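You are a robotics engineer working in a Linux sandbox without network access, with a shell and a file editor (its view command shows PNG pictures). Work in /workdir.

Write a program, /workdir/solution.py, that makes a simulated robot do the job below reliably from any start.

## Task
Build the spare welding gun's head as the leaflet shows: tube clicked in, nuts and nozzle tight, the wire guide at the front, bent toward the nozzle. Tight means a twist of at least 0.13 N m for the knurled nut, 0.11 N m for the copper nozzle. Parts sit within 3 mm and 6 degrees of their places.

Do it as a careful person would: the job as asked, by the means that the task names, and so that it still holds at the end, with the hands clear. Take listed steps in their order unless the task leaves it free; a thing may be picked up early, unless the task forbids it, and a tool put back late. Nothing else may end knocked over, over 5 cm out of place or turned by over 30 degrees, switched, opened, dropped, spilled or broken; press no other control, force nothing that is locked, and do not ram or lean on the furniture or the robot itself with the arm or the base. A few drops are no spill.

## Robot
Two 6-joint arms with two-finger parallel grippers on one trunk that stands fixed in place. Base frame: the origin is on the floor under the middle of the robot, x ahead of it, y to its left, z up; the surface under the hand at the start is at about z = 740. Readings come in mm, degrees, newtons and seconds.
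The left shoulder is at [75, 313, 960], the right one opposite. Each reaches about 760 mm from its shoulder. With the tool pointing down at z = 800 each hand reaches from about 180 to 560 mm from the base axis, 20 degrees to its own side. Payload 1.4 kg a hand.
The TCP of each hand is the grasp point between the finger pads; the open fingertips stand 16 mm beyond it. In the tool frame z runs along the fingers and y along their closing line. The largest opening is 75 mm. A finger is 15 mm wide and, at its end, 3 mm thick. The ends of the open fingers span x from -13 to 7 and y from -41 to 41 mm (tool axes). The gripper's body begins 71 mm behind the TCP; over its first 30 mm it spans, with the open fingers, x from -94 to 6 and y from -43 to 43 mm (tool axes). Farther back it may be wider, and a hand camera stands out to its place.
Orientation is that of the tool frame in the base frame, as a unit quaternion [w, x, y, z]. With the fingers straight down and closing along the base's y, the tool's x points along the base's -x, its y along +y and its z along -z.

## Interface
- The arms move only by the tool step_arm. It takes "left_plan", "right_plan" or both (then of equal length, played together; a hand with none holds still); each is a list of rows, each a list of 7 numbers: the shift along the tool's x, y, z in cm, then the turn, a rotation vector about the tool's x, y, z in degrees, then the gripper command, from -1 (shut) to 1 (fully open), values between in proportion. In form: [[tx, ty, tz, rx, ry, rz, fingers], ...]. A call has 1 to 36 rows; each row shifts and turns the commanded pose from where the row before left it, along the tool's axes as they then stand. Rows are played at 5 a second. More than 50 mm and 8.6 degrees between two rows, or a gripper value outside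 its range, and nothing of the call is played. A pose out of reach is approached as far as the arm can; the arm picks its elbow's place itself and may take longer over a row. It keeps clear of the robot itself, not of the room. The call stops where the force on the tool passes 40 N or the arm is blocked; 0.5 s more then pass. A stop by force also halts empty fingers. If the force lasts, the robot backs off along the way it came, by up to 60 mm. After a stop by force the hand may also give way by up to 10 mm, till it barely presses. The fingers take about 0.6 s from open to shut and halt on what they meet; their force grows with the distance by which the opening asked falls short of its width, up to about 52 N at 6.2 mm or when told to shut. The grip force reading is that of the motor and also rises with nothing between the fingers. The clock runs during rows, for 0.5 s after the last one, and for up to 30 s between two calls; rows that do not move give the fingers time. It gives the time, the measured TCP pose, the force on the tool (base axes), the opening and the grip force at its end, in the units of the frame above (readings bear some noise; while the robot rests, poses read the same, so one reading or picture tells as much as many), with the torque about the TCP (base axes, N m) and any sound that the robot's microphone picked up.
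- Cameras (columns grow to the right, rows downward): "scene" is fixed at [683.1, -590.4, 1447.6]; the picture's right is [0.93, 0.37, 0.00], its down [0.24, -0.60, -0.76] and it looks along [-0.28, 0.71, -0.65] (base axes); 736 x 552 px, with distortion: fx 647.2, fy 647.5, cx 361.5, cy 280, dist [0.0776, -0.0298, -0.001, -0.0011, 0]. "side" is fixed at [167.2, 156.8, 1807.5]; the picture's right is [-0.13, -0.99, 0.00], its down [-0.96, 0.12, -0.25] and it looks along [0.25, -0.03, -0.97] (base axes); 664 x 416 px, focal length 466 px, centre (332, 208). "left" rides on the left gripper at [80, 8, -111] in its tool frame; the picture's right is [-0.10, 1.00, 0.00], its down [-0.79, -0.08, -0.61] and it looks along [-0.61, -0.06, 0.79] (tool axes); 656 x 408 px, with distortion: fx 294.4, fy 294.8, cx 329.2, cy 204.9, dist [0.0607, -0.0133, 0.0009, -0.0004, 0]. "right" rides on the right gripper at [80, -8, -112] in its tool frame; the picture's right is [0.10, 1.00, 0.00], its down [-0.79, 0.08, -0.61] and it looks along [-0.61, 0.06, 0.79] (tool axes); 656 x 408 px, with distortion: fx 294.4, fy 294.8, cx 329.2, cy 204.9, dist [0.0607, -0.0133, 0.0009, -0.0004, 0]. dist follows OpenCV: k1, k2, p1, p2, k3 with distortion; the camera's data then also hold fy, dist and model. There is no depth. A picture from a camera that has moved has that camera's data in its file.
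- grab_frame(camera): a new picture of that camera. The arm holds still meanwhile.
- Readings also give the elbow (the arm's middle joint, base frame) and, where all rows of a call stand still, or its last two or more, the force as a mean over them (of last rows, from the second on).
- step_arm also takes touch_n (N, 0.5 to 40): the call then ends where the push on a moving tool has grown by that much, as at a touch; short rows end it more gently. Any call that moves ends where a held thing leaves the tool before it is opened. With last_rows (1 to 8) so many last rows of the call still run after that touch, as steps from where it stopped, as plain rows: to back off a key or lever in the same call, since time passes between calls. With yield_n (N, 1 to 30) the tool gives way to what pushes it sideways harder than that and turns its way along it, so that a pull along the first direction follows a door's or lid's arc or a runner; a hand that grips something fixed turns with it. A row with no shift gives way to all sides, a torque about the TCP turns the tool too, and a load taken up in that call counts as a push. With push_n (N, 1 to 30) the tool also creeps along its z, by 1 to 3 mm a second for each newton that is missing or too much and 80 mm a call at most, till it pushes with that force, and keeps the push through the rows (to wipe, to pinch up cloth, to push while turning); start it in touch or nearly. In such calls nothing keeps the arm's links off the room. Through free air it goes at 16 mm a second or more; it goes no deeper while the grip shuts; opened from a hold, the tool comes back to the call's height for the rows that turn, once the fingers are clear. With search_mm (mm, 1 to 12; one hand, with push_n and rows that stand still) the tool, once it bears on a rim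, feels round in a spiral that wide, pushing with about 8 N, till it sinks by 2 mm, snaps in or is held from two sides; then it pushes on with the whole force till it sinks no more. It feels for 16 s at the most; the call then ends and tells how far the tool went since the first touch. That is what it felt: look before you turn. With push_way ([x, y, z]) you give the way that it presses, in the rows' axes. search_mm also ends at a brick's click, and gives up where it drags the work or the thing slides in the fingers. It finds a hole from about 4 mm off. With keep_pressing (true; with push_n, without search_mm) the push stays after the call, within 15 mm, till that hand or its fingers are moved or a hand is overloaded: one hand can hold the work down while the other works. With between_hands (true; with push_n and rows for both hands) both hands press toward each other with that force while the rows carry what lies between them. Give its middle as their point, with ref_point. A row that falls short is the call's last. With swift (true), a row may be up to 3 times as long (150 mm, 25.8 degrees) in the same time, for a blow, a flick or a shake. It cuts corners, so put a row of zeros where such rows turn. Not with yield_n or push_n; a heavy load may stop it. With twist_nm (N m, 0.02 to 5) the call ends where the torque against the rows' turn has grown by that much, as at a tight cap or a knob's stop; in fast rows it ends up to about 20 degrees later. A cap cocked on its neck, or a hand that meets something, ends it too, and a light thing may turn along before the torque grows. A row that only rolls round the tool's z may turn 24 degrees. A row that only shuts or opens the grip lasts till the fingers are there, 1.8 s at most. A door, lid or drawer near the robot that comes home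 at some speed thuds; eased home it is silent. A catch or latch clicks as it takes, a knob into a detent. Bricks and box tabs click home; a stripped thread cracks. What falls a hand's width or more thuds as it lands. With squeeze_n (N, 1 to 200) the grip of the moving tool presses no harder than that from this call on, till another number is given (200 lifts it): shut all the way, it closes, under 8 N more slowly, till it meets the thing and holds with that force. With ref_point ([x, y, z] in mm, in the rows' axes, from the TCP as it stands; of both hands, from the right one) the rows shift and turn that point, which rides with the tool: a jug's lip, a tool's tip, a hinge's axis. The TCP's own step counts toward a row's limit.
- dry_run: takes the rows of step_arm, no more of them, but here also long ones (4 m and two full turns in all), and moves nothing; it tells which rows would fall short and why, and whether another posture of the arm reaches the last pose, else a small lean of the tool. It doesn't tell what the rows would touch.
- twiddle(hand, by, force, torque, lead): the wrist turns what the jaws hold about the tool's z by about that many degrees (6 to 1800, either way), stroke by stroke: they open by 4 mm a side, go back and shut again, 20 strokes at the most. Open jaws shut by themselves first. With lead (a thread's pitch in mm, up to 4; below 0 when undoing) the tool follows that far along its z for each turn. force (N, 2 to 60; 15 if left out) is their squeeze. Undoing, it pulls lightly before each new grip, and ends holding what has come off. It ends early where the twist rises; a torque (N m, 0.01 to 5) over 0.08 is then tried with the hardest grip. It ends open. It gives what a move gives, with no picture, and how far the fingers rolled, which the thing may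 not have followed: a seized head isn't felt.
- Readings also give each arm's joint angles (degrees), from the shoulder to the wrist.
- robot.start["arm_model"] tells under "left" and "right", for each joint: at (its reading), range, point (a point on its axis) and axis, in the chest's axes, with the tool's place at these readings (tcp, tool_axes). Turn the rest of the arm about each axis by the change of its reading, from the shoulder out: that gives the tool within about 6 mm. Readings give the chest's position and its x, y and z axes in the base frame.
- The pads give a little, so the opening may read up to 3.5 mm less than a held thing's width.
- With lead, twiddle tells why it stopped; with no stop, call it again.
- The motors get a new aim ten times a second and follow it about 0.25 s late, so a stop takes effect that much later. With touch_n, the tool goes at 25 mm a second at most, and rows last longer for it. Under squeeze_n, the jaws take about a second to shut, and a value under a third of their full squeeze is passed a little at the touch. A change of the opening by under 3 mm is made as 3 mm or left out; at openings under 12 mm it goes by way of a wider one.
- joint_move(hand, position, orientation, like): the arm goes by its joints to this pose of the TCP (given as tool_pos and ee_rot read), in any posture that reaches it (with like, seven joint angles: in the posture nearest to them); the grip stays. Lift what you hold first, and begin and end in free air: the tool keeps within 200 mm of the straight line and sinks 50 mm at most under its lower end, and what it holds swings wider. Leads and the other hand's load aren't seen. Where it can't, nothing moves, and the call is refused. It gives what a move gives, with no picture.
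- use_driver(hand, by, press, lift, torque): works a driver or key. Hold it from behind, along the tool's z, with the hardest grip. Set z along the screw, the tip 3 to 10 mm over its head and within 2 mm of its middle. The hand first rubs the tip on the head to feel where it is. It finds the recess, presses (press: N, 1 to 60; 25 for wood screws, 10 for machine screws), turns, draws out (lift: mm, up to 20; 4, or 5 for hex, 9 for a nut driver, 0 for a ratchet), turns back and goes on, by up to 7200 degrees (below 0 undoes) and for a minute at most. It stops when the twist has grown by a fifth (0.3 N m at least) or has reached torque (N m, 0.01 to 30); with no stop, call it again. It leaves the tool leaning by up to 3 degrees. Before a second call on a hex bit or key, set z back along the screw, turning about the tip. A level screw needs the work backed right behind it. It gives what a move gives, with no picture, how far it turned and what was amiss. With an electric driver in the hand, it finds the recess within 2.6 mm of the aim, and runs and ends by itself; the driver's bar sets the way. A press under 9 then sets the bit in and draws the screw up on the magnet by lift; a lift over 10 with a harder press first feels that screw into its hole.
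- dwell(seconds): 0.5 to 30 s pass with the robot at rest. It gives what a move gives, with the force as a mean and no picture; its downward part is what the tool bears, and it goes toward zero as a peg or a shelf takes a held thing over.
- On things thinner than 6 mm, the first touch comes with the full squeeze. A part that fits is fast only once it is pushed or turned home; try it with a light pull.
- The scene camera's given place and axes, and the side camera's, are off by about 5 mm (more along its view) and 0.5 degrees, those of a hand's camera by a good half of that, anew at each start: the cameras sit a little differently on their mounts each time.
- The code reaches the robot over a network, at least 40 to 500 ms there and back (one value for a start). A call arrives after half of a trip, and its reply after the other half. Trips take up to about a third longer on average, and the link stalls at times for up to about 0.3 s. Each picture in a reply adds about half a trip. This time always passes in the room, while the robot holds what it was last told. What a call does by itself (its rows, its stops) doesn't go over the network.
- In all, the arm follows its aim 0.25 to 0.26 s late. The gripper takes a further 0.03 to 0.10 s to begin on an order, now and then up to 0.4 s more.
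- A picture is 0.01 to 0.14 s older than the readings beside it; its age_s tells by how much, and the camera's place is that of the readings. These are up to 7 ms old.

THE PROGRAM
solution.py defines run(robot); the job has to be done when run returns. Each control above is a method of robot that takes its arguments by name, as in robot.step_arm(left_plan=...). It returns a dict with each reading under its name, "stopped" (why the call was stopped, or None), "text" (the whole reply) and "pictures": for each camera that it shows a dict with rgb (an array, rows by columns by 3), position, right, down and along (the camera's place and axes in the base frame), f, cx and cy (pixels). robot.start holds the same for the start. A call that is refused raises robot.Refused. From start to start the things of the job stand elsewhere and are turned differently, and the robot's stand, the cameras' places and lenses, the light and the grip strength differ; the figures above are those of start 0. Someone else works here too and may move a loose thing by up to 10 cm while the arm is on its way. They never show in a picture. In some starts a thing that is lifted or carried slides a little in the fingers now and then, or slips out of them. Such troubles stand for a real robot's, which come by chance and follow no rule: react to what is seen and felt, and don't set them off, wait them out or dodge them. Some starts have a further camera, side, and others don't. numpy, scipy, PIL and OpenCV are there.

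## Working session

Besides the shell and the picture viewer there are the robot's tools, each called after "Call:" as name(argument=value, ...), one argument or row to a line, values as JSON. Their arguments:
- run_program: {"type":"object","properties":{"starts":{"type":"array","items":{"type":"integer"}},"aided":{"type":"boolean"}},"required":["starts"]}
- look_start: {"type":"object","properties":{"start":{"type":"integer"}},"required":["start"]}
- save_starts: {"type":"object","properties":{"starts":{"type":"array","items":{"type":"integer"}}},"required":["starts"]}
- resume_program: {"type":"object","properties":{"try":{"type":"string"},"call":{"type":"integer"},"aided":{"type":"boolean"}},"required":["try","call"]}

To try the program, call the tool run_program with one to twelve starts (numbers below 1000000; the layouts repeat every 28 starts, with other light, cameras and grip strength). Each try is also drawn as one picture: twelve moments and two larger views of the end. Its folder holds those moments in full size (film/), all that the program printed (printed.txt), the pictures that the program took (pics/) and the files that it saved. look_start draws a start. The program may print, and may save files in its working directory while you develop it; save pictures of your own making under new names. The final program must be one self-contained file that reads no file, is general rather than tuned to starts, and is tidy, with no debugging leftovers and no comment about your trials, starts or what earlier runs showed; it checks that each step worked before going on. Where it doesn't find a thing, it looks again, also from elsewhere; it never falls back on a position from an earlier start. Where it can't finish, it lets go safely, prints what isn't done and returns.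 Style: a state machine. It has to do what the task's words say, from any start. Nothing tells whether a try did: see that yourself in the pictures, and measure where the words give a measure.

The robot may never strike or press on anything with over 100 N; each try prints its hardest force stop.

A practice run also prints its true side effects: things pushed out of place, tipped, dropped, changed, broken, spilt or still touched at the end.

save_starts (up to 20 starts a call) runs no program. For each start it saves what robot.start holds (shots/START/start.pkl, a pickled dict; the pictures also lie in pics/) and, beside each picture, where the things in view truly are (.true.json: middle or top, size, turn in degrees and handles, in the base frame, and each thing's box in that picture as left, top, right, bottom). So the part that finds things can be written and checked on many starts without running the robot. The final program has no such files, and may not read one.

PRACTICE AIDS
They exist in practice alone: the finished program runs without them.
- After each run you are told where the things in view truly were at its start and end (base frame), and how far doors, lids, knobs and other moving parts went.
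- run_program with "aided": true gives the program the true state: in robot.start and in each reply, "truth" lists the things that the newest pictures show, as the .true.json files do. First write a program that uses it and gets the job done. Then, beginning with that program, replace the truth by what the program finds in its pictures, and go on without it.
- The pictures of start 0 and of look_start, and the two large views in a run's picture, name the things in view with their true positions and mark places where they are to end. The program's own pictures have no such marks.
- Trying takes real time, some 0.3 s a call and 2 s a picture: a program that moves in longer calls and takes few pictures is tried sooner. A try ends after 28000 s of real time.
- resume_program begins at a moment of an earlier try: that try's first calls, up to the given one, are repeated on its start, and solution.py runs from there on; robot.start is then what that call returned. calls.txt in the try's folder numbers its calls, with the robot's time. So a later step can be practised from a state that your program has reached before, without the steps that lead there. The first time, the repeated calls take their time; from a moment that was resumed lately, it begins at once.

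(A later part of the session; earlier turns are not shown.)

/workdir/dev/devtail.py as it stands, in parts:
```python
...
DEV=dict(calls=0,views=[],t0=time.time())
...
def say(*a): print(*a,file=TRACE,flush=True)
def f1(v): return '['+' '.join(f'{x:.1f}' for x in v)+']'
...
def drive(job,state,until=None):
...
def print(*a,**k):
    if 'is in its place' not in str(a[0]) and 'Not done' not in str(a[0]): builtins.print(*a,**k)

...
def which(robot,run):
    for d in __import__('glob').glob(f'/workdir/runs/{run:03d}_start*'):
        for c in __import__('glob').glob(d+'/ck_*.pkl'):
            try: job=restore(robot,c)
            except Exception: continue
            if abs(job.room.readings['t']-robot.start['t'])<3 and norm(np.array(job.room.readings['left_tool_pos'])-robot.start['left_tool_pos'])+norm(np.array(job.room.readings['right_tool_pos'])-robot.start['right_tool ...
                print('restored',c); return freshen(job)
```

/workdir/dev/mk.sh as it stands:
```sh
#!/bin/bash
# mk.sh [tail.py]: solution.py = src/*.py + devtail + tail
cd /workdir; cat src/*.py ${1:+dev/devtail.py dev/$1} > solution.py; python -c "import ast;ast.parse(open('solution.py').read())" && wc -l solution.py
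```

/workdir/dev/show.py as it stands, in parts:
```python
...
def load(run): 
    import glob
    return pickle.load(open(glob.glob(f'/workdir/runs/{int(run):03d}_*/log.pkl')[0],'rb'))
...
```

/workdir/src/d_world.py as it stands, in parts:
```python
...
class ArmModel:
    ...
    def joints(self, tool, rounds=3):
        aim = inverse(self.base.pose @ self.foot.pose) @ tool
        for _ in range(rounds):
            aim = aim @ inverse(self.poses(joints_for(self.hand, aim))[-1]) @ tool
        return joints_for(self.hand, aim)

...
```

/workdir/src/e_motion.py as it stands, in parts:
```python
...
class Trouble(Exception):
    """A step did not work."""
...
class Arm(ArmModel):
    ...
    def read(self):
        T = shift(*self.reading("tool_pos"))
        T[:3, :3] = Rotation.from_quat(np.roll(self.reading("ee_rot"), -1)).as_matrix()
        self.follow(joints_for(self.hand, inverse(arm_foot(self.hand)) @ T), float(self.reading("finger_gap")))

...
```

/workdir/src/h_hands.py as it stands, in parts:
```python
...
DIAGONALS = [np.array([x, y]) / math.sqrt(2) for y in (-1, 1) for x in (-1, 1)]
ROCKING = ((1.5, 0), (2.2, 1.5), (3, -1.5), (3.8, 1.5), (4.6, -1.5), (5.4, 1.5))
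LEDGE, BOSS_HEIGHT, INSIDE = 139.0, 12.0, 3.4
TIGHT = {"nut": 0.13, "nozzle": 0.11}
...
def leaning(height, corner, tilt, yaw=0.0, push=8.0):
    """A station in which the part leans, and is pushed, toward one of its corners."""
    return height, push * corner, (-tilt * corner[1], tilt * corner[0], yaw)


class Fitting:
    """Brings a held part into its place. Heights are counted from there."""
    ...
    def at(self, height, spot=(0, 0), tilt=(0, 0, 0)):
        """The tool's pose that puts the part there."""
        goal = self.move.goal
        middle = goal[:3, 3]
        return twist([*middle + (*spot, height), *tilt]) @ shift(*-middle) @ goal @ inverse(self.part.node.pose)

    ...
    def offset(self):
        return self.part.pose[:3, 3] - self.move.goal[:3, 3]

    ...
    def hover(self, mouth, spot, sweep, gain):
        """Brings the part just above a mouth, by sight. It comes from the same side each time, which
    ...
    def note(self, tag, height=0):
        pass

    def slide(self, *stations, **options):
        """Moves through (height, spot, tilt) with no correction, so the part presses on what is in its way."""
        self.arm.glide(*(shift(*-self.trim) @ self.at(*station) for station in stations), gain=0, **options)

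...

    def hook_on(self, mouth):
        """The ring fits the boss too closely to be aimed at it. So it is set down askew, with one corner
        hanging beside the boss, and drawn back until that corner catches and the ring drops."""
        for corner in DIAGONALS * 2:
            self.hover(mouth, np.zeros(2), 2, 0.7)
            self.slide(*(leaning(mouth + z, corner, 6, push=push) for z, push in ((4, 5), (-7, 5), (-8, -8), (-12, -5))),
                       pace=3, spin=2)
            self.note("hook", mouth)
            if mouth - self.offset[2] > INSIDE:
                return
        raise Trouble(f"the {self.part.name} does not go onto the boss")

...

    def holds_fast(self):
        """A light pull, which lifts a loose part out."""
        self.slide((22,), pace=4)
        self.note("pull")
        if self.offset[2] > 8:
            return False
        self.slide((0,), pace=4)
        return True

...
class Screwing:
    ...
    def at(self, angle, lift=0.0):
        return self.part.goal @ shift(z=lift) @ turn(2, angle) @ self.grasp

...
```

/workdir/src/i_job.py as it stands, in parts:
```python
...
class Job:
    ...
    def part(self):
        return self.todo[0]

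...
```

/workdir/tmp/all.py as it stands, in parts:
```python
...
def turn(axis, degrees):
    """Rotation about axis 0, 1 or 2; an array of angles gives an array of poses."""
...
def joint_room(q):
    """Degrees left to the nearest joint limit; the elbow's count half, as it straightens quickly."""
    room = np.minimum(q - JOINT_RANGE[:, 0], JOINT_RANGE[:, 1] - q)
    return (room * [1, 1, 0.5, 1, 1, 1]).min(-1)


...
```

```bash
cd /workdir; cat runs/044_start11/trace.txt | cut -c1-220 | head -120
```

```text
== checkpoint 8 call 281 t=395.3 real=523
[281] t=395 NEXT_PART guide arm
[281] t=395 PLAN guide arm
  left width 17.7 open 36 tilt 32->32 tcp [-0.0 -39.1 19.2] FIT at [148.4 -36.2 -0.1] lean 0
[281] t=395 APPROACH guide arm
   v0 gun q0.81 c0.81 n104; guid q0.82 c0.94 n133; wire q0.83 c0.84 n68
[284] t=406 TAKE guide arm
  [287] glance tool-in-goal [0.1 1.9 -18.5 0.1 -0.1 -0.1] goal moved [0.0 -0.0 -0.0] v1 gun q0.80 c0.79 n84; guid q0.82 c0.91 n149
[293] t=414 FIT guide arm
  [297] hover  off [-4.4 2.2 2.5] rot [-0.1 0.1 1.0] lead [4.7 -2.2 2.6] F [3.6 -1.0 0.5] v3 guid q0.86 c0.61 n69 [535.0, 72.0, 952.0] yaw -89.0 tilt 1 z [946.0, 958.0]
  [299] hover  off [-2.4 1.3 -0.8] rot [-0.3 0.3 0.2] lead [6.0 -3.0 6.7] F [2.1 0.0 0.2] v4 guid q0.86 c0.61 n70 [534.0, 71.0, 949.0] yaw -90.0 tilt 1 z [942.0, 955.0]
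  [301] hover  off [0.2 -1.2 3.0] rot [-0.3 0.2 -0.3] lead [5.4 -2.0 6.6] F [-5.6 4.4 -3.7] v5 guid q0.84 c0.60 n76 [532.0, 68.0, 952.0] yaw -90.0 tilt 1 z [946.0, 959.0]
  [303] hover  off [0.8 1.5 7.7] rot [0.4 -0.3 -0.2] lead [5.6 -3.6 2.6] F [1.1 -0.8 1.3] v6 guid q0.85 c0.61 n69 [534.0, 68.0, 957.0] yaw -91.0 tilt 0 z [951.0, 963.0]
  [304] land   off [-0.2 -0.5 -10.1] rot [-0.1 -0.2 -0.2] lead [5.4 -2.2 7.0] F [2.7 -1.6 -0.3] 
  [304] lower  off [-0.2 -0.5 0.0] rot [-0.1 -0.2 -0.2] lead [5.4 -2.2 7.0] F [2.7 -1.6 -0.3] 
  [305] lower  off [0.2 -0.2 -1.3] rot [0.1 -0.4 -0.1] lead [5.1 -2.4 3.9] F [1.9 -0.6 -1.4] 
  [306] lower  off [-0.0 -0.2 -0.6] rot [0.2 -0.4 -0.1] lead [5.3 -2.3 3.3] F [1.0 -0.9 -1.4] 
  [307] lower  off [-0.3 0.9 1.8] rot [0.5 -0.5 -0.2] lead [5.7 -3.3 1.0] F [0.5 -1.0 0.0] 
  [310] hover  off [0.0 1.5 9.5] rot [0.4 -0.1 0.1] lead [5.5 -2.4 1.0] F [-0.6 0.2 -0.8] v7 guid q0.82 c0.54 n62 [533.0, 68.0, 906.0] yaw -90.0 tilt 0 z [900.0, 912.0]
  [312] hover  off [0.3 0.2 6.0] rot [0.1 -0.0 -0.1] lead [5.7 -2.8 0.8] F [1.4 -1.1 0.5] v8 guid q0.85 c0.60 n59 [533.0, 68.0, 903.0] yaw -91.0 tilt 0 z [897.0, 909.0]
  [313] hook   off [1.4 1.4 -9.8] rot [3.8 -3.8 0.1] lead [7.5 -0.4 -1.4] F [-0.5 0.0 3.1] 
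  [316] hover  off [0.7 0.5 7.2] rot [0.2 -0.2 0.3] lead [4.4 -2.2 1.7] F [-1.1 0.3 -1.3] v9 guid q0.85 c0.64 n61 [533.0, 67.0, 904.0] yaw -90.0 tilt 0 z [898.0, 910.0]
  [318] hover  off [0.2 0.8 5.9] rot [0.4 -0.1 0.3] lead [4.7 -2.6 0.9] F [-0.4 1.0 1.2] v10 guid q0.87 c0.56 n62 [533.0, 68.0, 903.0] yaw -91.0 tilt 0 z [897.0, 909.0]
  [319] hook   off [-0.1 2.1 0.0] rot [5.0 4.5 -0.3] lead [1.3 -0.7 -10.6] F [-1.1 -1.5 4.4] 
  [322] hover  off [1.8 0.3 7.9] rot [0.1 0.1 -0.5] lead [4.9 -3.1 -0.4] F [0.6 -0.3 0.2] v11 guid q0.85 c0.57 n61 [532.0, 66.0, 905.0] yaw -91.0 tilt 0 z [899.0, 911.0]
  [324] hover  off [-0.9 -0.5 4.5] rot [-0.1 -0.2 0.1] lead [4.8 -3.0 0.2] F [0.1 0.8 -0.3] v12 guid q0.85 c0.51 n61 [533.0, 69.0, 901.0] yaw -90.0 tilt 1 z [895.0, 907.0]
  [326] hover  off [-0.5 0.9 4.2] rot [-0.2 -0.5 0.3] lead [5.1 -2.9 -0.2] F [0.6 -0.5 0.9] v13 guid q0.87 c0.56 n59 [533.0, 68.0, 901.0] yaw -90.0 tilt 1 z [895.0, 907.0]
  [328] hover  off [-1.0 0.1 0.7] rot [0.0 -0.2 -0.0] lead [5.4 -2.9 3.3] F [1.3 -0.9 0.2] v14 guid q0.85 c0.59 n59 [533.0, 69.0, 897.0] yaw -90.0 tilt 0 z [891.0, 904.0]
  [329] hook   off [1.3 2.1 -0.1] rot [-2.9 -3.7 0.4] lead [7.3 -8.0 -7.7] F [0.4 0.3 2.7] 
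  [332] hover  off [-0.7 -0.4 1.3] rot [-0.0 0.2 0.3] lead [6.1 -2.5 6.5] F [1.7 -1.5 -0.5] v15 guid q0.86 c0.60 n62 [532.0, 68.0, 898.0] yaw -91.0 tilt 1 z [892.0, 905.0]
  [333] hook   off [-1.4 -0.5 -3.1] rot [-3.2 4.0 0.0] lead [4.5 -4.8 -1.0] F [-5.3 2.3 -1.2] 
  [336] hover  off [2.0 -0.3 7.3] rot [0.6 -0.0 -1.2] lead [6.0 -2.6 5.2] F [6.3 -3.2 0.6] v16 guid q0.86 c0.55 n61 [532.0, 66.0, 904.0] yaw -91.0 tilt 0 z [898.0, 910.0]
  [338] hover  off [2.2 0.5 11.4] rot [0.7 -0.6 -0.6] lead [3.9 -2.5 -0.5] F [0.9 -0.9 -0.4] v17 guid q0.86 c0.55 n61 [532.0, 65.0, 908.0] yaw -90.0 tilt 0 z [902.0, 914.0]
  [340] hover  off [1.3 -0.5 6.9] rot [-0.2 -0.3 -0.3] lead [3.1 -2.0 -1.1] F [-0.2 0.1 -0.3] v18 guid q0.85 c0.59 n61 [531.0, 66.0, 904.0] yaw -90.0 tilt 0 z [898.0, 910.0]
  [342] hover  off [-0.1 0.4 4.5] rot [0.3 -0.3 0.5] lead [3.3 -2.5 -0.7] F [0.5 0.1 -0.6] v19 guid q0.87 c0.54 n62 [532.0, 67.0, 901.0] yaw -90.0 tilt 0 z [895.0, 907.0]
  [343] hook   off [0.7 1.6 -9.8] rot [4.0 -3.9 0.2] lead [5.5 -0.7 -3.1] F [-0.5 -0.3 2.6] 
  [346] hover  off [-0.3 1.2 7.1] rot [0.3 0.2 0.4] lead [4.1 -2.2 1.0] F [1.3 0.3 0.3] v20 guid q0.88 c0.56 n62 [533.0, 68.0, 904.0] yaw -90.0 tilt 0 z [898.0, 910.0]
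  [348] hover  off [-0.4 0.2 4.7] rot [0.3 0.3 0.5] lead [4.4 -2.6 1.5] F [0.3 -0.7 0.1] v21 guid q0.87 c0.53 n62 [532.0, 68.0, 901.0] yaw -90.0 tilt 1 z [895.0, 908.0]
  [349] hook   off [-0.4 2.6 0.1] rot [5.1 4.3 -0.1] lead [1.2 -1.1 -10.0] F [-0.7 -1.0 4.8] 
  [352] hover  off [2.6 -0.2 7.5] rot [0.3 -0.0 -0.4] lead [2.3 -2.0 -0.7] F [6.4 -3.4 0.9] v22 guid q0.87 c0.59 n62 [532.0, 66.0, 904.0] yaw -91.0 tilt 0 z [898.0, 910.0]
  [354] hover  off [-0.6 -1.2 4.6] rot [0.0 -0.1 0.7] lead [4.2 -2.0 0.3] F [-0.2 -0.4 -0.2] v23 guid q0.85 c0.52 n63 [532.0, 68.0, 901.0] yaw -90.0 tilt 1 z [895.0, 908.0]
  [356] hover  off [0.4 1.5 4.7] rot [0.0 0.0 -0.1] lead [3.6 -3.0 -0.4] F [-1.7 1.3 -1.1] v24 guid q0.87 c0.58 n59 [534.0, 68.0, 901.0] yaw -91.0 tilt 1 z [895.0, 908.0]
  [358] hover  off [-0.5 0.6 2.9] rot [-0.2 -0.0 0.3] lead [4.0 -3.5 0.8] F [-1.3 -0.1 -0.6] v25 guid q0.86 c0.54 n62 [533.0, 68.0, 900.0] yaw -91.0 tilt 1 z [893.0, 906.0]
  [359] hook   off [1.0 1.2 -0.4] rot [-3.2 -4.1 0.3] lead [5.9 -7.1 -10.0] F [-0.1 -0.2 5.6] 
  [362] hover  off [-1.0 1.0 5.2] rot [-0.6 -0.3 -0.3] lead [4.6 -3.1 3.9] F [1.0 0.0 0.0] v26 guid q0.87 c0.54 n59 [533.0, 69.0, 902.0] yaw -91.0 tilt 1 z [896.0, 909.0]
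  [364] hover  off [-0.9 -0.8 2.2] rot [-0.2 0.1 -0.5] lead [4.7 -2.4 6.4] F [-2.8 3.1 -1.8] v27 guid q0.87 c0.58 n59 [532.0, 69.0, 899.0] yaw -91.0 tilt 1 z [893.0, 905.0]
  [366] hover  off [0.4 0.6 6.9] rot [0.2 0.0 -0.2] lead [4.9 -3.0 3.1] F [1.0 -0.2 0.3] v28 guid q0.85 c0.59 n60 [533.0, 68.0, 904.0] yaw -91.0 tilt 0 z [897.0, 910.0]
  [367] hook   off [0.7 2.9 0.3] rot [-1.6 3.2 0.2] lead [0.9 -7.7 -7.4] F [-0.3 0.0 1.8] 
  [370] hover  off [2.1 -0.9 5.7] rot [0.2 -0.1 0.0] lead [4.5 -2.2 5.6] F [6.8 -5.0 0.1] v29 guid q0.85 c0.57 n61 [532.0, 66.0, 903.0] yaw -91.0 tilt 0 z [896.0, 909.0]
  [372] hover  off [0.8 0.6 6.2] rot [0.5 -0.2 0.3] lead [4.2 -2.6 5.4] F [2.0 -1.6 -0.9] v30 guid q0.85 c0.54 n63 [533.0, 67.0, 903.0] yaw -91.0 tilt 0 z [897.0, 909.0]
  [374] hover  off [0.1 0.6 5.2] rot [0.3 -0.2 -0.1] lead [4.2 -2.4 4.5] F [2.0 -0.1 -0.7] v31 guid q0.86 c0.57 n62 [533.0, 68.0, 902.0] yaw -91.0 tilt 0 z [896.0, 908.0]
  [375] hook   off [0.9 1.4 -9.3] rot [3.9 -3.9 -0.2] lead [6.4 -0.7 1.8] F [4.9 -3.5 2.3] 
  [375] lower  off [0.9 1.4 0.0] rot [3.9 -3.9 -0.2] lead [6.4 -0.7 1.8] F [4.9 -3.5 2.3] 
  [376] lower  off [1.2 0.8 7.8] rot [0.8 -1.1 -0.3] lead [3.5 -3.1 -2.7] F [-3.6 1.4 -2.4] 
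[378] t=544 CHECK guide arm
  inspect [-0.3 -0.0 0.2 0.1 -0.0 -0.2] v32 q0.87 c0.70 [533.0, 68.0, 885.0] yaw -91.0 tilt 0 z [879.0, 891.0]
== checkpoint 9 call 379 t=543.7 real=935
[379] t=544 NEXT_PART copper nozzle
[379] t=544 PLAN copper nozzle
  left width 22 open 40 tilt 32->32 tcp [-8.8 -5.1 19.5] FIT at [177.8 -218.3 0.3] lean 0
[379] t=544 APPROACH copper nozzle
   v33 copp q0.87 c0.94 n89; wire q0.84 c0.64 n113
[381] t=550 TAKE copper nozzle
  [384] glance tool-in-goal [-0.9 0.9 -19.5 0.2 -0.1 -0.1] goal moved [-0.0 0.0 0.0] v34 copp q0.86 c0.92 n90
[392] t=560 FIT copper nozzle
  [396] hover  off [-4.8 1.3 -0.3] rot [-0.3 0.2 0.3] lead [6.3 -5.3 1.3] F [2.5 -1.4 2.8] v36 copp q0.85 c0.87 n61 [550.0, 72.0, 962.0] yaw -66.0 tilt 1 z [944.0, 980.0]
  [398] hover  off [-1.6 -1.3 -0.2] rot [-0.7 0.1 0.2] lead [6.4 -4.4 4.3] F [2.8 -1.3 1.6] v37 copp q0.86 c0.87 n61 [547.0, 69.0, 962.0] yaw -66.0 tilt 1 z [944.0, 980.0]
  [400] hover  off [0.7 0.2 6.4] rot [-0.1 -0.3 0.1] lead [5.5 -4.6 0.4] F [0.6 0.0 0.4] v38 copp q0.84 c0.88 n61 [549.0, 67.0, 969.0] yaw -66.0 tilt 0 z [951.0, 987.0]
  [401] land   off [1.0 0.3 -1.3] rot [0.4 -0.4 0.2] lead [4.9 -5.0 -3.6] F [1.9 0.0 1.3] 
  [403] hover  off [-0.2 -0.5 7.2] rot [-0.0 -0.3 0.1] lead [6.6 -5.1 -0.0] F [-4.5 1.9 -0.8] v39 copp q0.86 c0.88 n61 [548.0, 68.0, 970.0] yaw -66.0 tilt 0 z [952.0, 988.0]
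  [405] hover  off [-1.1 -1.1 3.3] rot [-0.3 0.1 -0.4] lead [5.4 -4.1 1.2] F [0.8 -0.7 0.3] v40 copp q0.84 c0.88 n61 [547.0, 69.0, 966.0] yaw -67.0 tilt 0 z [947.0, 984.0]
  [406] land   off [-0.1 -0.8 -4.3] rot [-0.3 0.1 -0.4] lead [5.9 -4.7 0.1] F [2.8 0.0 1.5] 
  [409] hover  off [0.2 -0.8 6.3] rot [0.2 -0.2 0.1] lead [5.6 -4.8 5.7] F [8.0 -2.8 1.6] v41 copp q0.87 c0.88 n61 [547.0, 68.0, 969.0] yaw -66.0 tilt 0 z [951.0, 987.0]
  [411] land   off [0.5 -0.8 -4.7] rot [0.3 -0.3 0.2] lead [5.2 -5.2 2.4] F [0.9 -0.2 1.7] 
  [414] hover  off [0.7 -0.2 6.5] rot [0.3 -0.1 -0.1] lead [5.5 -4.5 5.2] F [3.0 -1.7 0.0] v42 copp q0.87 c0.90 n61 [547.0, 67.0, 969.0] yaw -66.0 tilt 0 z [951.0, 987.0]
  [415] land   off [0.7 -0.7 -4.1] rot [0.3 -0.1 -0.1] lead [5.3 -4.4 3.6] F [2.1 -1.3 -0.4] 
  [418] hover  off [0.9 0.1 8.0] rot [0.3 -0.2 -0.2] lead [4.6 -4.7 4.5] F [7.8 -2.3 3.0] v43 copp q0.86 c0.89 n61 [547.0, 67.0, 971.0] yaw -66.0 tilt 1 z [953.0, 989.0]
  [420] hover  off [0.8 0.1 8.1] rot [0.2 -0.2 -0.2] lead [4.8 -4.8 2.2] F [0.6 -0.8 -0.4] v44 copp q0.84 c0.89 n61 [547.0, 68.0, 971.0] yaw -66.0 tilt 1 z [953.0, 989.0]
  [422] hover  off [-0.2 -0.7 2.7] rot [-0.1 0.0 0.1] lead [5.4 -4.4 4.7] F [2.0 -0.9 0.2] v45 copp q0.87 c0.87 n61 [547.0, 68.0, 965.0] yaw -66.0 tilt 0 z [947.0, 983.0]
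  [424] land   off [0.3 -0.7 -4.4] rot [0.2 -0.1 0.1] lead [4.6 -4.1 0.3] F [0.4 -1.6 0.9] 
  [425] turned off [0.8 0.8 2.5] rot [1.7 -0.7 -11.0] lead [4.2 -5.3 -13.7] F [-8.9 3.8 0.7] 
  [426] eased  off [0.4 2.9 5.3] rot [0.3 -0.1 -11.4] lead [4.6 -7.2 7.5] F [2.9 -1.7 -2.3] 
[427] t=613 CHECK copper nozzle
  inspect [0.2 0.5 3.4 0.0 0.1 0.0] v46 q0.85 c0.85 [548.0, 68.0, 958.0] yaw -76.0 tilt 0 z [940.0, 976.0]
== checkpoint 9s call 428 t=613.4 real=1120
[428] t=613 SCREW copper nozzle
== checkpoint 10 call 428 t=613.4 real=1120
```

```bash
cd /workdir; for s in 1 2 4 5 9 11 15 22; do echo "=== 043 $s"; awk '/FIT guide arm/{p=1} /CHECK guide arm/{p=0} p' runs/043_start$s/trace.txt | grep -E "land|hover|lower|FIT" | awk '{print $2}' | sort | uniq -c | tr '\n' ' '; echo; done; cat dev/mock.py
```

```text
=== 043 1
      9 hover       3 land       7 lower       1 t=465 
=== 043 2
     33 hover      12 land       7 lower       1 t=466 
=== 043 4
     21 hover       8 land       8 lower       1 t=432 
=== 043 5
      9 hover       6 land       8 lower       1 t=449 
=== 043 9

=== 043 11
     61 hover      21 land      13 lower       1 t=415       1 t=615       1 width 
=== 043 15
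     55 hover      23 land      13 lower       1 t=546       1 t=744       1 width 
=== 043 22
      7 hover       3 land       8 lower       1 t=596 
exec(open('/workdir/dev/lib.py').read())
os.chdir('/workdir/tmp'); exec(open('/workdir/dev/devtail.py').read().replace("open('trace.txt','w')","open(f'trace{sys.argv[1]}.txt','w')").replace('_register()\n\n','\n'))
def checkpoint(*a): pass
def dump(): pass
class Mock:
    class Refused(Exception): pass
    def __init__(s,st):
        s.start=start(st); s.r={k:v for k,v in s.start.items() if k!='pictures'}; s.T={}; s.t=0; s.turned=0
        for h in HANDS:
            T=shift(*s.r[h+'_tool_pos']); T[:3,:3]=Rotation.from_quat(np.roll(s.r[h+'_ee_rot'],-1)).as_matrix(); s.T[h]=T
    def joint_move(s,**kw): return dict(s.r)
    def step_arm(s,**kw):
        h='left' if 'left_plan' in kw else 'right'; rows=np.array(kw[h+'_plan']); T=s.T[h]; stop=None; text=''; job=s.job
        assert 1<=len(rows)<=36 and (norm(rows[:,:3])<=5).all() and (norm(rows[:,3:6])<=8.6).all(), rows
        if 'twist_nm' in kw:
            s.turned+=1
            if s.turned>2: rows=rows[:1]; stop='the torque grew'
        elif not job.todo or job.part.kind not in TIGHT or job.arm.load: s.turned=0
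        for r in rows: T=T@twist(r[:6]*[10,10,10,1,1,1])
        s.T[h]=T; s.t+=len(rows)*.2+.9; gap=(rows[-1,6]+1)/2*75
        if gap<1: gap=(job.move.width if s.state!='screw' else 20)-1
        s.r.update({h+'_tool_pos':T[:3,3],h+'_ee_rot':np.roll(Rotation.from_matrix(T[:3,:3]).as_quat(),1),h+'_finger_gap':gap,'t':s.t,'stopped':stop,'text':text})
        return dict(s.r)
Room.view=lambda self,arm: DEV['views'].append(dict(fits=[]))
Lookout.glance=lambda self,arm,part: part.pose
Lookout.refresh=lambda self,v: self.parts
Lookout.measure_head=lambda self,v: None
Lookout.sight=lambda self,arm: True
def _insp(self,arm,part): part.node.pose=part.goal; yield np.zeros(6)
Lookout.inspect=_insp
Fitting.note=lambda *a: None
Arm.press=lambda self,p,f: True

for st in map(int,sys.argv[1:]):
    m=Mock(st); job=m.job=true_job(st,m); say('=====',st)
    def until(job,name): m.state=name; return False
    import io,contextlib
    b=io.StringIO()
    with contextlib.redirect_stdout(b): drive(job,job.next_part,until)
    print(st,[l for l in b.getvalue().split('\n') if l and 'is in its place' not in l],flush=True)
```

```bash
cd /workdir; cat > dev/h2.py <<'EOF'
DEV['most']=2
_hook=Fitting.hook_on
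def hook(self,mouth):
    self.hover(mouth,np.zeros(2),2,0.7)
    for tilt in (11,14,8.5):
      for k in range(4):
        corner=DIAGONALS[k]; say('-- tilt',tilt,'corner',corner)
        self.slide(leaning(mouth+8,corner,tilt,push=3),leaning(mouth+5,corner,tilt,push=10),pace=4,spin=2.5); self.note("A",mouth)
        self.slide(leaning(mouth-7,corner,tilt,push=10),pace=3,spin=2); self.note("B",mouth); b=self.offset[2]-mouth
        self.slide(leaning(mouth-8,corner,tilt,push=-12),pace=3,spin=2); self.note("C",mouth); c=self.offset[2]-mouth
        self.slide(leaning(mouth-12,corner,tilt/3,push=-4),pace=3,spin=2); self.note("D",mouth)
        print('hook',tilt,k,f'{b:.1f} {c:.1f}',f1(self.offset-[0,0,mouth]))
        self.slide((mouth-3,),(mouth+12,),pace=4)
        if self.offset[2]<mouth+2: self.slide((mouth+18,),pace=4); print('stuck',f1(self.offset))
      self.hover(mouth,np.zeros(2),2,0.7)
    _hook(self,mouth)
Fitting.hook_on=hook
def run(robot):
    job=which(robot,43)
    drive(job,job.next_part,lambda j,n:len(j.todo)<3)
EOF
dev/mk.sh h2.py; grep -h "checkpoint 8" runs/043_start*/trace.txt; grep -l "checkpoint 8" runs/043_start*/trace.txt; grep -A1 "PLAN guide arm" runs/043_start*/trace.txt | grep width
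```

```text
2251 solution.py
== checkpoint 8 call 295 t=440.2 real=681
== checkpoint 8 call 281 t=395.3 real=650
== checkpoint 8 call 275 t=457.9 real=700
== checkpoint 8 call 274 t=446.5 real=721
== checkpoint 8 call 315 t=523.6 real=826
== checkpoint 8 call 243 t=413.9 real=657
== checkpoint 8 call 281 t=432.6 real=699
runs/043_start1/trace.txt
runs/043_start11/trace.txt
runs/043_start15/trace.txt
runs/043_start2/trace.txt
runs/043_start22/trace.txt
runs/043_start4/trace.txt
runs/043_start5/trace.txt
runs/043_start1/trace.txt-  left width 17.7 open 36 skew 0.0 tilt 40->40 tcp [-0.0 -41.8 18.6] FIT at [143.6 -29.6 -0.1] lean 0
runs/043_start11/trace.txt-  left width 17.7 open 36 skew 0.0 tilt 32->32 tcp [-0.0 -39.1 19.2] FIT at [148.4 -36.2 -0.1] lean 0
runs/043_start11/trace.txt-  left width 17.7 open 36 skew 0.0 tilt 32->32 tcp [-0.0 -39.1 19.2] FIT at [-70.0 -150.0 0.0] lean 0
runs/043_start15/trace.txt-  right width 17.7 open 36 skew 0.0 tilt 0->0 tcp [0.0 -28.0 20.0] STAGE [110.0 -135.0] at [373.1 -59.5 0.0] lean 0
runs/043_start15/trace.txt-  right width 27.5 open 46 skew 0.0 tilt 0->0 tcp [0.0 2.0 20.0] STAGE [110.0 -135.0] at [373.7 -62.3 -0.0] lean 0
runs/043_start15/trace.txt-  left width 17.7 open 36 skew 0.0 tilt 20->20 tcp [-0.0 -37.4 20.4] FIT at [110.0 -135.0 0.0] lean 0
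runs/043_start15/trace.txt-  left width 17.7 open 36 skew 0.0 tilt 20->20 tcp [-0.0 -37.4 20.4] FIT at [-55.0 -135.0 0.1] lean 0
runs/043_start2/trace.txt-  right width 17.7 open 53 skew 36.0 tilt 36->36 tcp [-0.0 -41.0 19.0] FIT at [126.0 112.8 -0.1] lean 0
runs/043_start22/trace.txt-  left width 58.9 open 75 skew 0.0 tilt 20->20 tcp [7.4 -15.7 20.4] STAGE [125.0 -120.0] at [149.6 28.3 -0.0] lean 0
runs/043_start22/trace.txt-  left width 17.7 open 36 skew 0.0 tilt 20->20 tcp [-0.0 -37.4 20.4] FIT at [125.0 -120.0 0.0] lean 0
runs/043_start4/trace.txt-  left width 17.7 open 39 skew 12.0 tilt 20->21 tcp [-0.0 -37.4 20.4] FIT at [141.3 -115.1 0.1] lean 0
runs/043_start5/trace.txt-  right width 17.7 open 53 skew 36.0 tilt 24->24 tcp [-0.0 -38.3 19.8] FIT at [-126.1 -111.0 -0.1] lean 0
```

Call:
resume_program(
  try="043_start11",
  call=281,
  aided=true,
)

```text
start 11: the program ran to its end; ended at 601 s after 114 calls; force stops 0; side effects: none; picture: runs/045_start11/film.png
truly, at the start (base frame, mm): collimator lens middle [653.0, -18.0, 746.0], turned 64.0 degrees; focus lens middle [568.0, 278.0, 746.0], turned 32.0 degrees; seal frame middle [355.0, 5.0, 744.0], turned 109.0 degrees; cover glass middle [447.0, 303.0, 746.0], turned 73.0 degrees; front plate middle [441.0, 147.0, 752.0], turned -169.0 degrees; guide arm middle [499.0, -72.0, 746.0], turned -125.0 degrees; wire guide middle [611.0, -182.0, 800.0], turned -90.0 degrees; knurled nut middle [532.0, 173.0, 750.0], turned -68.0 degrees; knurled nut middle [420.0, -24.0, 750.0], turned -116.0 degrees; scale tube middle [533.0, -182.0, 783.0], turned -90.0 degrees; copper nozzle middle [330.0, -111.0, 758.0], turned -102.0 degrees
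truly, at the end (base frame, mm): collimator lens middle [548.0, 67.0, 828.0], turned 90.0 degrees; focus lens middle [548.0, 68.0, 840.0], turned 90.0 degrees; seal frame middle [548.0, 68.0, 850.0], turned 90.0 degrees; cover glass middle [548.0, 68.0, 861.0], turned 90.0 degrees; front plate middle [548.0, 68.0, 879.0], turned -90.0 degrees; guide arm middle [533.0, 68.0, 885.0], turned -90.0 degrees; wire guide middle [611.0, -182.0, 800.0], turned -90.0 degrees; knurled nut middle [548.0, 42.0, 894.0], turned -78.0 degrees; knurled nut middle [548.0, 94.0, 894.0], turned -144.0 degrees; scale tube middle [548.0, 68.0, 909.0], turned -104.0 degrees; copper nozzle middle [330.0, -111.0, 758.0], turned -102.0 degrees; gun leaflet middle [830.0, 29.0, 873.0], turned -85.0 degrees; blue work t-shirt middle [546.0, -559.0, 777.0], its own corners (two of the hem, then the upper outer ends) [[447.0, -599.0, 742.0], [540.0, -525.0, 743.0], [455.0, -445.0, 741.0], [498.0, -615.0, 741.0]], the middle of its top edge [653.0, -456.0, 742.0], 14% lying open
restored /workdir/runs/043_start11/ck_8.pkl
hook 11 0 5.1 -8.3 [1.4 1.1 -9.6]
hook 11 1 1.3 0.0 [-1.7 2.3 -9.6]
hook 11 2 -0.1 -2.2 [1.1 -0.1 -9.9]
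hook 11 3 -18.1 0.2 [-0.4 3.2 0.5]
hook 14 0 5.6 -6.3 [1.1 1.5 -9.7]
hook 14 1 3.0 -5.2 [-1.9 2.5 -9.5]
hook 14 2 0.1 -5.9 [1.8 -0.3 -10.0]
hook 14 3 -9.2 23.5 [0.5 3.8 -5.3]
hook 8.5 0 5.6 -7.1 [1.3 1.8 -7.8]
hook 8.5 1 1.6 -5.6 [-2.7 2.1 -7.1]
hook 8.5 2 1.5 -0.2 [1.3 0.3 -10.9]
hook 8.5 3 -0.2 -4.6 [-2.1 0.8 -9.4]
end: calls 395 t=601.4 real=497 todo 2
```

```bash
cd /workdir; cat runs/045_start11/trace.txt | cut -c1-150 | tail -n +14
```

```text
  [301] lower  off [-0.6 -0.6 -4.1] rot [-0.4 0.3 0.3] lead [4.8 -2.5 6.4] F [0.6 -0.5 -1.9] 
  [302] lower  off [-0.7 -1.7 -5.0] rot [-0.4 0.3 0.2] lead [4.9 -1.6 7.3] F [-0.3 0.3 -1.1] 
  [303] lower  off [-0.1 -1.3 -1.9] rot [-0.2 0.2 0.2] lead [4.2 -1.9 4.4] F [0.4 -0.2 -0.7] 
  [306] hover  off [1.0 0.3 5.2] rot [-0.3 0.2 -0.0] lead [3.8 -2.0 3.5] F [2.7 -1.6 1.0] v5 guid q0.86 c0.66 n63 [533.0, 67.0, 902.0] yaw -89.0 tilt 
  [308] hover  off [0.4 -0.3 2.3] rot [-0.1 0.0 -0.0] lead [3.6 -1.5 6.0] F [2.3 -0.4 -1.0] v6 guid q0.87 c0.63 n61 [532.0, 68.0, 900.0] yaw -89.0 til
-- tilt 11 corner [-0.71 -0.71]
  [309] A      off [-2.7 -2.4 9.0] rot [8.9 -8.6 -0.3] lead [-0.9 -6.6 2.9] F [7.3 -5.3 -1.6] 
  [310] B      off [-1.8 -1.1 5.1] rot [9.6 -8.9 -0.3] lead [-1.5 -7.8 -5.1] F [1.3 -0.5 0.3] 
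  [311] C      off [1.9 1.3 -8.3] rot [6.4 -6.9 0.1] lead [9.9 4.6 5.3] F [-3.3 2.5 -0.1] 
  [312] D      off [1.4 1.1 -9.6] rot [2.6 -2.8 0.2] lead [5.0 -0.3 3.5] F [-2.6 1.4 -1.0] 
-- tilt 11 corner [ 0.71 -0.71]
  [314] A      off [2.7 -1.7 6.0] rot [8.5 7.7 0.6] lead [7.5 -7.4 5.4] F [3.5 -0.8 0.6] 
  [315] B      off [2.7 -1.3 1.3] rot [9.0 7.6 0.7] lead [7.6 -7.7 -1.4] F [2.0 0.1 0.2] 
  [316] C      off [-0.9 2.9 0.0] rot [8.0 7.3 -1.1] lead [-3.0 3.6 -1.9] F [-4.8 0.6 2.5] 
  [317] D      off [-1.7 2.3 -9.6] rot [2.7 2.4 -0.1] lead [2.8 -1.3 3.6] F [-4.2 1.8 -2.8] 
-- tilt 11 corner [-0.71  0.71]
  [319] A      off [-2.5 3.1 9.2] rot [-7.8 -8.0 -0.1] lead [-0.4 2.5 1.6] F [-3.9 1.1 -0.9] 
  [320] B      off [-2.2 3.1 -0.1] rot [-8.0 -8.2 -0.3] lead [-0.5 2.4 -1.2] F [1.0 -1.6 2.4] 
  [321] C      off [3.1 -1.1 -2.2] rot [-6.3 -7.3 0.7] lead [8.5 -8.5 0.7] F [1.2 -0.5 -0.9] 
  [322] D      off [1.1 -0.1 -9.9] rot [-2.3 -3.1 0.4] lead [5.5 -4.4 3.9] F [6.7 -4.3 0.7] 
-- tilt 11 corner [0.71 0.71]
  [324] A      off [0.2 2.7 24.0] rot [-7.2 7.5 0.4] lead [10.2 2.1 -13.3] F [-1.2 0.4 0.7] 
  [325] B      off [-6.3 -9.8 -18.1] rot [-12.3 11.1 0.2] lead [16.3 14.0 14.9] F [0.7 -0.1 0.3] 
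  [326] C      off [-1.2 2.9 0.2] rot [-4.9 6.3 0.5] lead [-2.9 -11.4 -0.6] F [0.5 -0.7 0.5] 
  [327] D      off [-0.4 3.2 0.5] rot [-0.8 2.4 0.3] lead [1.3 -7.1 -5.5] F [2.9 -1.9 2.5] 
  [330] hover  off [1.1 -1.3 4.1] rot [0.1 0.4 0.4] lead [3.6 -2.2 7.0] F [5.4 -3.3 -1.0] v7 guid q0.85 c0.56 n63 [531.0, 67.0, 901.0] yaw -89.0 tilt 
  [332] hover  off [0.1 0.5 5.0] rot [0.5 -0.7 1.1] lead [3.8 -1.9 6.3] F [-0.5 -0.2 -1.3] v8 guid q0.86 c0.59 n61 [532.0, 67.0, 902.0] yaw -89.0 tilt
-- tilt 14 corner [-0.71 -0.71]
  [333] A      off [-2.4 -2.9 8.5] rot [11.2 -11.3 -0.4] lead [-2.4 -6.7 3.6] F [3.8 -2.3 -0.2] 
  [334] B      off [-1.9 -1.5 5.6] rot [12.0 -11.5 -0.4] lead [-1.5 -8.3 -5.1] F [2.9 -2.0 0.2] 
  [335] C      off [1.9 1.2 -6.3] rot [9.0 -9.1 0.0] lead [9.6 4.0 4.0] F [-4.5 2.8 1.2] 
  [336] D      off [1.1 1.5 -9.7] rot [3.5 -3.7 0.1] lead [5.3 -1.1 4.1] F [-2.6 1.6 -0.9] 
-- tilt 14 corner [ 0.71 -0.71]
  [338] A      off [1.8 -1.5 7.3] rot [10.7 9.3 0.8] lead [8.2 -8.2 4.3] F [2.6 -0.9 0.4] 
  [339] B      off [1.5 -0.9 3.0] rot [11.6 9.3 1.2] lead [8.4 -8.5 -2.8] F [-0.2 2.0 -0.3] 
  [340] C      off [-2.5 2.8 -5.2] rot [9.9 9.0 -0.5] lead [-1.9 3.1 3.3] F [-4.9 0.5 -0.2] 
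  [341] D      off [-1.9 2.5 -9.5] rot [3.7 3.1 -0.1] lead [2.8 -1.9 3.9] F [-1.9 1.0 -1.7] 
-- tilt 14 corner [-0.71  0.71]
  [343] A      off [-2.0 2.8 10.1] rot [-9.8 -10.3 -0.4] lead [-0.7 2.4 1.4] F [-4.5 1.1 -0.6] 
  [344] B      off [-2.4 2.7 0.1] rot [-10.0 -10.5 -0.3] lead [-0.3 2.5 -0.7] F [-0.1 -1.0 0.0] 
  [345] C      off [2.8 -1.3 -5.9] rot [-8.6 -9.6 0.7] lead [8.8 -8.7 4.8] F [5.4 -0.6 0.7] 
  [346] D      off [1.8 -0.3 -10.0] rot [-2.9 -3.9 0.2] lead [4.8 -4.6 4.4] F [3.3 -1.7 0.4] 
-- tilt 14 corner [0.71 0.71]
  [348] A      off [-5.2 -8.5 -3.3] rot [-10.8 10.3 0.4] lead [9.3 2.4 7.7] F [2.2 -2.1 -2.3] 
  [349] B      off [-0.3 -0.6 -9.2] rot [-9.5 9.9 0.4] lead [6.7 -1.4 4.6] F [1.7 -1.1 1.3] 
  [350] C      off [9.6 19.9 23.5] rot [-1.7 5.2 0.7] lead [-12.1 -26.3 -20.3] F [-6.3 3.7 -1.3] 
  [351] D      off [0.5 3.8 -5.3] rot [-1.1 2.7 0.4] lead [0.4 -7.9 0.9] F [-3.4 2.5 -1.8] 
  [354] hover  off [2.1 0.1 7.3] rot [0.2 0.0 -0.5] lead [3.6 -2.9 5.8] F [6.7 -4.3 -0.2] v9 guid q0.87 c0.61 n63 [532.0, 66.0, 904.0] yaw -90.0 tilt 
  [356] hover  off [1.7 -0.2 5.3] rot [0.1 -0.3 -0.3] lead [2.1 -2.3 6.1] F [0.7 -1.6 -0.6] v10 guid q0.87 c0.60 n63 [532.0, 66.0, 902.0] yaw -90.0 ti
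  [358] hover  off [0.2 0.2 2.7] rot [-0.2 -0.4 -0.2] lead [2.5 -2.0 7.3] F [1.9 -0.9 0.6] v11 guid q0.86 c0.64 n61 [531.0, 67.0, 900.0] yaw -90.0 til
-- tilt 8.5 corner [-0.71 -0.71]
  [359] A      off [-3.3 -2.3 9.1] rot [7.2 -6.8 -0.4] lead [-2.1 -7.2 4.2] F [2.8 -2.0 -1.5] 
  [360] B      off [-2.4 -1.1 5.6] rot [7.9 -7.2 -0.4] lead [-2.1 -8.5 -4.0] F [1.8 -1.2 -0.6] 
  [361] C      off [2.2 2.0 -7.1] rot [5.1 -5.5 -0.1] lead [8.4 3.4 6.2] F [-3.2 2.3 -0.8] 
  [362] D      off [1.3 1.8 -7.8] rot [2.2 -2.6 0.2] lead [4.0 -1.4 3.7] F [-1.1 1.9 -1.1] 
-- tilt 8.5 corner [ 0.71 -0.71]
  [364] A      off [1.9 -1.5 8.3] rot [6.6 5.8 0.6] lead [7.1 -8.2 4.6] F [4.2 -0.4 -1.8] 
  [365] B      off [2.2 -1.1 1.6] rot [7.1 5.6 0.8] lead [6.8 -8.4 -0.2] F [1.8 0.6 0.3] 
  [366] C      off [-2.8 3.3 -5.6] rot [5.8 5.1 -0.8] lead [-2.4 2.6 5.0] F [-2.7 0.6 -1.5] 
  [367] D      off [-2.7 2.1 -7.1] rot [2.5 1.8 -0.2] lead [2.6 -1.6 3.1] F [-2.6 1.5 -2.0] 
-- tilt 8.5 corner [-0.71  0.71]
  [369] A      off [-3.5 3.8 9.9] rot [-5.9 -6.5 -0.5] lead [-0.3 1.2 3.0] F [-5.9 3.0 -2.2] 
  [370] B      off [-3.1 4.3 1.5] rot [-5.7 -6.7 -0.5] lead [-0.6 0.8 -0.5] F [0.1 -1.4 -0.4] 
  [371] C      off [2.7 0.4 -0.2] rot [-4.3 -5.8 0.4] lead [8.0 -10.5 0.9] F [3.1 1.3 0.2] 
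  [372] D      off [1.3 0.3 -10.9] rot [-1.6 -2.8 0.4] lead [4.1 -5.3 6.9] F [4.9 -2.4 1.6] 
-- tilt 8.5 corner [0.71 0.71]
  [374] A      off [3.3 3.6 10.6] rot [-6.5 6.0 0.1] lead [6.9 1.9 2.4] F [-8.8 5.6 -3.4] 
  [375] B      off [2.3 3.3 -0.2] rot [-6.7 6.2 0.3] lead [7.7 2.1 1.1] F [1.5 -0.8 2.4] 
  [376] C      off [-2.8 0.7 -4.6] rot [-4.1 4.8 0.4] lead [-2.6 -10.3 5.5] F [3.6 -2.2 -0.5] 
  [377] D      off [-2.1 0.8 -9.4] rot [-1.3 1.9 0.2] lead [1.8 -5.6 5.6] F [4.3 -1.5 -0.5] 
  [380] hover  off [0.8 -0.2 7.7] rot [0.3 0.4 -0.3] lead [4.1 -3.2 5.8] F [1.7 -1.0 0.4] v12 guid q0.84 c0.63 n63 [532.0, 67.0, 904.0] yaw -90.0 tilt
  [382] hover  off [1.7 -0.5 3.3] rot [0.1 -0.3 -0.3] lead [3.4 -2.2 7.1] F [1.2 -0.6 -0.6] v13 guid q0.87 c0.61 n63 [531.0, 66.0, 900.0] yaw -90.0 ti
  [384] hover  off [1.1 -0.7 5.3] rot [0.1 -0.6 0.0] lead [2.3 -2.3 6.0] F [3.4 -2.4 -0.2] v14 guid q0.86 c0.58 n63 [531.0, 67.0, 902.0] yaw -90.0 til
  [386] hover  off [0.5 -0.1 6.1] rot [0.3 -0.2 -0.1] lead [1.8 -1.6 4.1] F [0.8 -1.2 -0.1] v15 guid q0.86 c0.62 n61 [532.0, 68.0, 903.0] yaw -90.0 ti
  [388] hover  off [0.1 0.5 7.4] rot [0.0 -0.3 0.1] lead [2.2 -1.7 1.5] F [1.6 -0.2 0.2] v16 guid q0.84 c0.64 n61 [532.0, 68.0, 905.0] yaw -90.0 tilt 
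  [390] hover  off [-0.2 0.2 5.4] rot [-0.2 -0.2 0.1] lead [2.3 -2.1 1.0] F [-0.2 -0.8 -0.9] v17 guid q0.84 c0.67 n61 [532.0, 68.0, 903.0] yaw -90.0 t
  [391] hook   off [1.4 2.1 -10.1] rot [3.9 -3.9 -0.1] lead [3.7 -0.5 -0.9] F [0.0 -0.5 3.2] 
  [391] lower  off [1.4 2.1 0.0] rot [3.9 -3.9 -0.1] lead [3.7 -0.5 -0.9] F [0.0 -0.5 3.2] 
  [392] lower  off [0.7 2.1 7.4] rot [1.2 -0.6 -0.1] lead [1.6 -3.4 -5.4] F [-0.8 0.1 0.8] 
[394] t=601 CHECK guide arm
  inspect [-0.5 0.0 0.2 0.1 -0.0 0.4] v18 q0.85 c0.68 [533.0, 68.0, 885.0] yaw -90.0 tilt 0 z [879.0, 891.0]
== checkpoint 9 call 395 t=601.4 real=497
```

```bash
cd /workdir; python - <<'EOF'
import pickle,numpy as np
np.set_printoptions(precision=1,suppress=True,linewidth=200)
L=pickle.load(open('runs/045_start11/log.pkl','rb'))
for e in L:
    if e['call'] in (322,323,324,325,326,327,347,348,349,350,351,374,375,376):
        print(e['call'],e['q'][0],e['cmd'][0],e['tool'][0][:3,3])
        if e['call'] in (324,325): print(e['text'])
EOF
```

```text
322 [ 28.1  41.1  68.7  45.9 101.4  27.2] [27.2 42.2 63.7 51.9 95.  28.8] [  0.1 -36.7 161.7]
323 [ 29.3  40.2  66.9  48.1 105.1  26.4] [ 29.   40.3  69.3  45.8 102.1  27.4] [ -0.2 -37.4 177.7]
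324 [ 30.4  64.1  16.   84.9 108.5  26.1] [ 29.9  38.9  67.1  48.1 105.6  26.5] [  3.2 -32.  198.5]
t: 475.0
left_tool_pos: [519.3, 70.6, 937.2]
left_ee_rot: [0.19, 0.015, 0.978, 0.079]
left_wrist_force: [-1.2, 0.4, 0.7]
left_moment: [-0.03, 0.05, -0.03]
left_finger_gap: 16.8
left_finger_force: 57.1
left_joint angles: [30.4, 64.6, 0.0, 14.9, 85.4, 108.6, 26.1]
left_elbow: [282.9, 169.0, 1073.1]
right_tool_pos: [321.0, -394.5, 1058.1]
right_ee_rot: [0.223, 0.166, 0.959, -0.049]
right_wrist_force: [1.5, -0.4, -0.1]
right_moment: [0.01, -0.01, 0.01]
right_finger_gap: 32.6
right_finger_force: 0.2
right_joint angles: [-19.0, -11.1, 0.0, 97.8, 66.9, 91.4, 0.2]
right_elbow: [31.0, -290.0, 1219.2]
left joints allow a turn about the tool's z of: [0.0, -90.0]
chest position: [0.2, 0.1, 959.9]
chest axes: [[1.0, 0.0, 0.0], [0.0, 1.0, 0.0], [0.0, 0.0, 1.0]]
stops so far: 1
325 [ 30.7  67.   18.9  85.2 108.9  26.1] [ 31.3  66.3  14.6  83.8 108.8  26.5] [ -1.8 -42.1 159.3]
t: 476.8
left_tool_pos: [508.9, 75.3, 899.5]
left_ee_rot: [0.145, 0.026, 0.983, 0.108]
left_wrist_force: [0.7, -0.1, 0.3]
left_moment: [-0.02, 0.09, 0.01]
left_finger_gap: 16.8
left_finger_force: 56.8
left_joint angles: [30.7, 68.4, 0.0, 16.1, 86.8, 109.0, 26.2]
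left_elbow: [288.0, 165.0, 1057.3]
right_tool_pos: [321.0, -394.5, 1058.1]
right_ee_rot: [0.223, 0.166, 0.959, -0.049]
right_wrist_force: [1.8, -0.4, 0.3]
right_moment: [0.02, 0.01, 0.0]
right_finger_gap: 32.6
right_finger_force: 0.1
right_joint angles: [-19.0, -11.1, 0.0, 97.8, 66.9, 91.4, 0.2]
right_elbow: [31.0, -290.0, 1219.2]
left joints allow a turn about the tool's z of: [0.0, -90.0]
chest position: [0.1, 0.1, 959.9]
chest axes: [[1.0, 0.0, 0.0001], [0.0, 1.0, 0.0], [-0.0001, 0.0, 1.0]]
stops so far: 1
326 [ 30.3  51.   47.6  63.8 108.6  26.1] [ 31.3  62.6  24.9  77.3 108.8  26.5] [  1.3 -32.7 173.3]
327 [ 29.8  43.   63.4  50.4 107.1  26. ] [ 30.7  50.1  48.8  65.6 108.6  25.9] [  0.5 -33.9 171.1]
347 [ 29.1  40.2  67.   48.2 103.9  25.4] [28.4 40.3 68.9 46.2 99.9 26.3] [  0.2 -38.7 176.5]
348 [ 30.6  67.   15.5  87.1 108.4  25.2] [ 29.6  38.6  67.5  47.8 104.5  25.3] [ -0.9 -41.6 173.5]
349 [ 30.8  67.3  16.7  84.3 108.8  25.2] [ 31.3  66.5  14.9  86.1 108.4  25.3] [  3.8 -34.4 166.7]
350 [ 30.5  55.3  35.2  68.7 108.6  25. ] [ 31.3  67.7  14.9  84.9 108.4  25.4] [ 11.8 -17.  194.8]
351 [ 29.8  44.3  62.2  51.  106.5  25.1] [ 30.7  56.1  37.   74.2 108.2  24.7] [  1.7 -33.3 165.6]
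374 [ 30.2  55.7  35.6  72.3 107.1  25.6] [ 29.7  38.3  67.6  48.  104.9  25.6] [  6.  -32.2 184.9]
375 [ 30.2  54.8  39.8  69.3 107.2  25.7] [ 30.9  55.2  36.3  70.6 107.4  25.7] [  5.2 -32.4 174.1]
376 [ 29.9  47.4  55.3  58.1 107.2  25.3] [ 30.9  54.1  41.3  66.9 107.4  25.7] [ -0.6 -36.1 168.2]
```

```bash
cd /workdir; rm -rf tmp/src_ctx9; cp -r src tmp/src_ctx9; python - <<'EOF'
p='src/h_hands.py'; s=open(p).read()
old=s[s.index('    def hook_on(self, mouth):'):s.index('    def holds_fast(self):')]
new='''    def corners(self, height, tilt):
        """The corners toward which the part can lean, those that leave the joints most room first."""
        room = joint_room(self.arm.joints(np.array([self.at(*leaning(height, corner, tilt)) for corner in DIAGONALS])))
        return [DIAGONALS[k] for k in np.argsort(-room) if room[k] >= min(2, room.max())]

    def hook_on(self, mouth):
        """The ring fits the boss too closely to be aimed at it. So it is set down askew, with one corner
        hanging beside the boss, and drawn back until that corner catches and the ring drops."""
        corners = self.corners(mouth, 10)
        for k in range(8):
            self.slide(*(leaning(mouth + z, corners[k % len(corners)], tilt, (0, 2, -2)[k % 3], push)
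                         for z, tilt, push in HOOKING), pace=3, spin=2)
            self.note("hook", mouth)
            if mouth - self.offset[2] > INSIDE:
                return
            self.hover(mouth + 6, np.zeros(2), 2, 0.0)
        raise Trouble(f"the {self.part.name} does not go onto the boss")

    def lower(self, floor, ledge=None):
        """Slides the part down to a height. It leans to pass the ledge where the studs get thicker;
        where it sticks it is rocked, toward each corner in turn."""
        aim, straight, corners = self.offset[2], True, self.corners(self.offset[2], 5)
        if ledge is not None:
            aim = ledge - 8
            self.slide(*(leaning(height, corners[0], 3.5) for height in (self.offset[2], aim)), pace=3, spin=2)
        for k in range(18):
            height = self.offset[2]
            self.note("lower", aim)
            if height > max(aim + 6, floor + 8):
                self.slide(*(leaning(aim, corners[k % len(corners)], *way) for way in ROCKING), pace=5, spin=1.2)
                straight = False
            elif aim > floor - 7 or not straight:
                aim, straight = max(min(height, aim) - 12, floor - 7), True
                self.slide((aim,), pace=4)
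            else:
                self.slide((floor - 1,), pace=4)
                return
        raise Trouble(f"the {self.part.name} sticks on its way down")

'''
s=s.replace(old,new)
s=s.replace('''LEDGE, BOSS_HEIGHT''','''HOOKING = ((8, 10, 3), (5, 10, 9), (-7, 10, 9), (-8, 10, -12), (-12, 3, -4))
LEDGE, BOSS_HEIGHT''')
open(p,'w').write(s)
EOF
dev/mk.sh; cd dev; (python mock.py 0 1 2 3 4 5 6 7 8 9 10 11 12 13 > ../tmp/m1.txt 2>&1 &) ; python mock.py 14 15 16 17 18 19 20 21 22 23 24 25 26 27 > ../tmp/m2.txt 2>&1; sleep 20; cat ../tmp/m1.txt ../tmp/m2.txt
```

```text
2103 solution.py
Still running in the background as job /tmp/bash_jobs.1000/c913a1bf7be4 (pid 9117).
```

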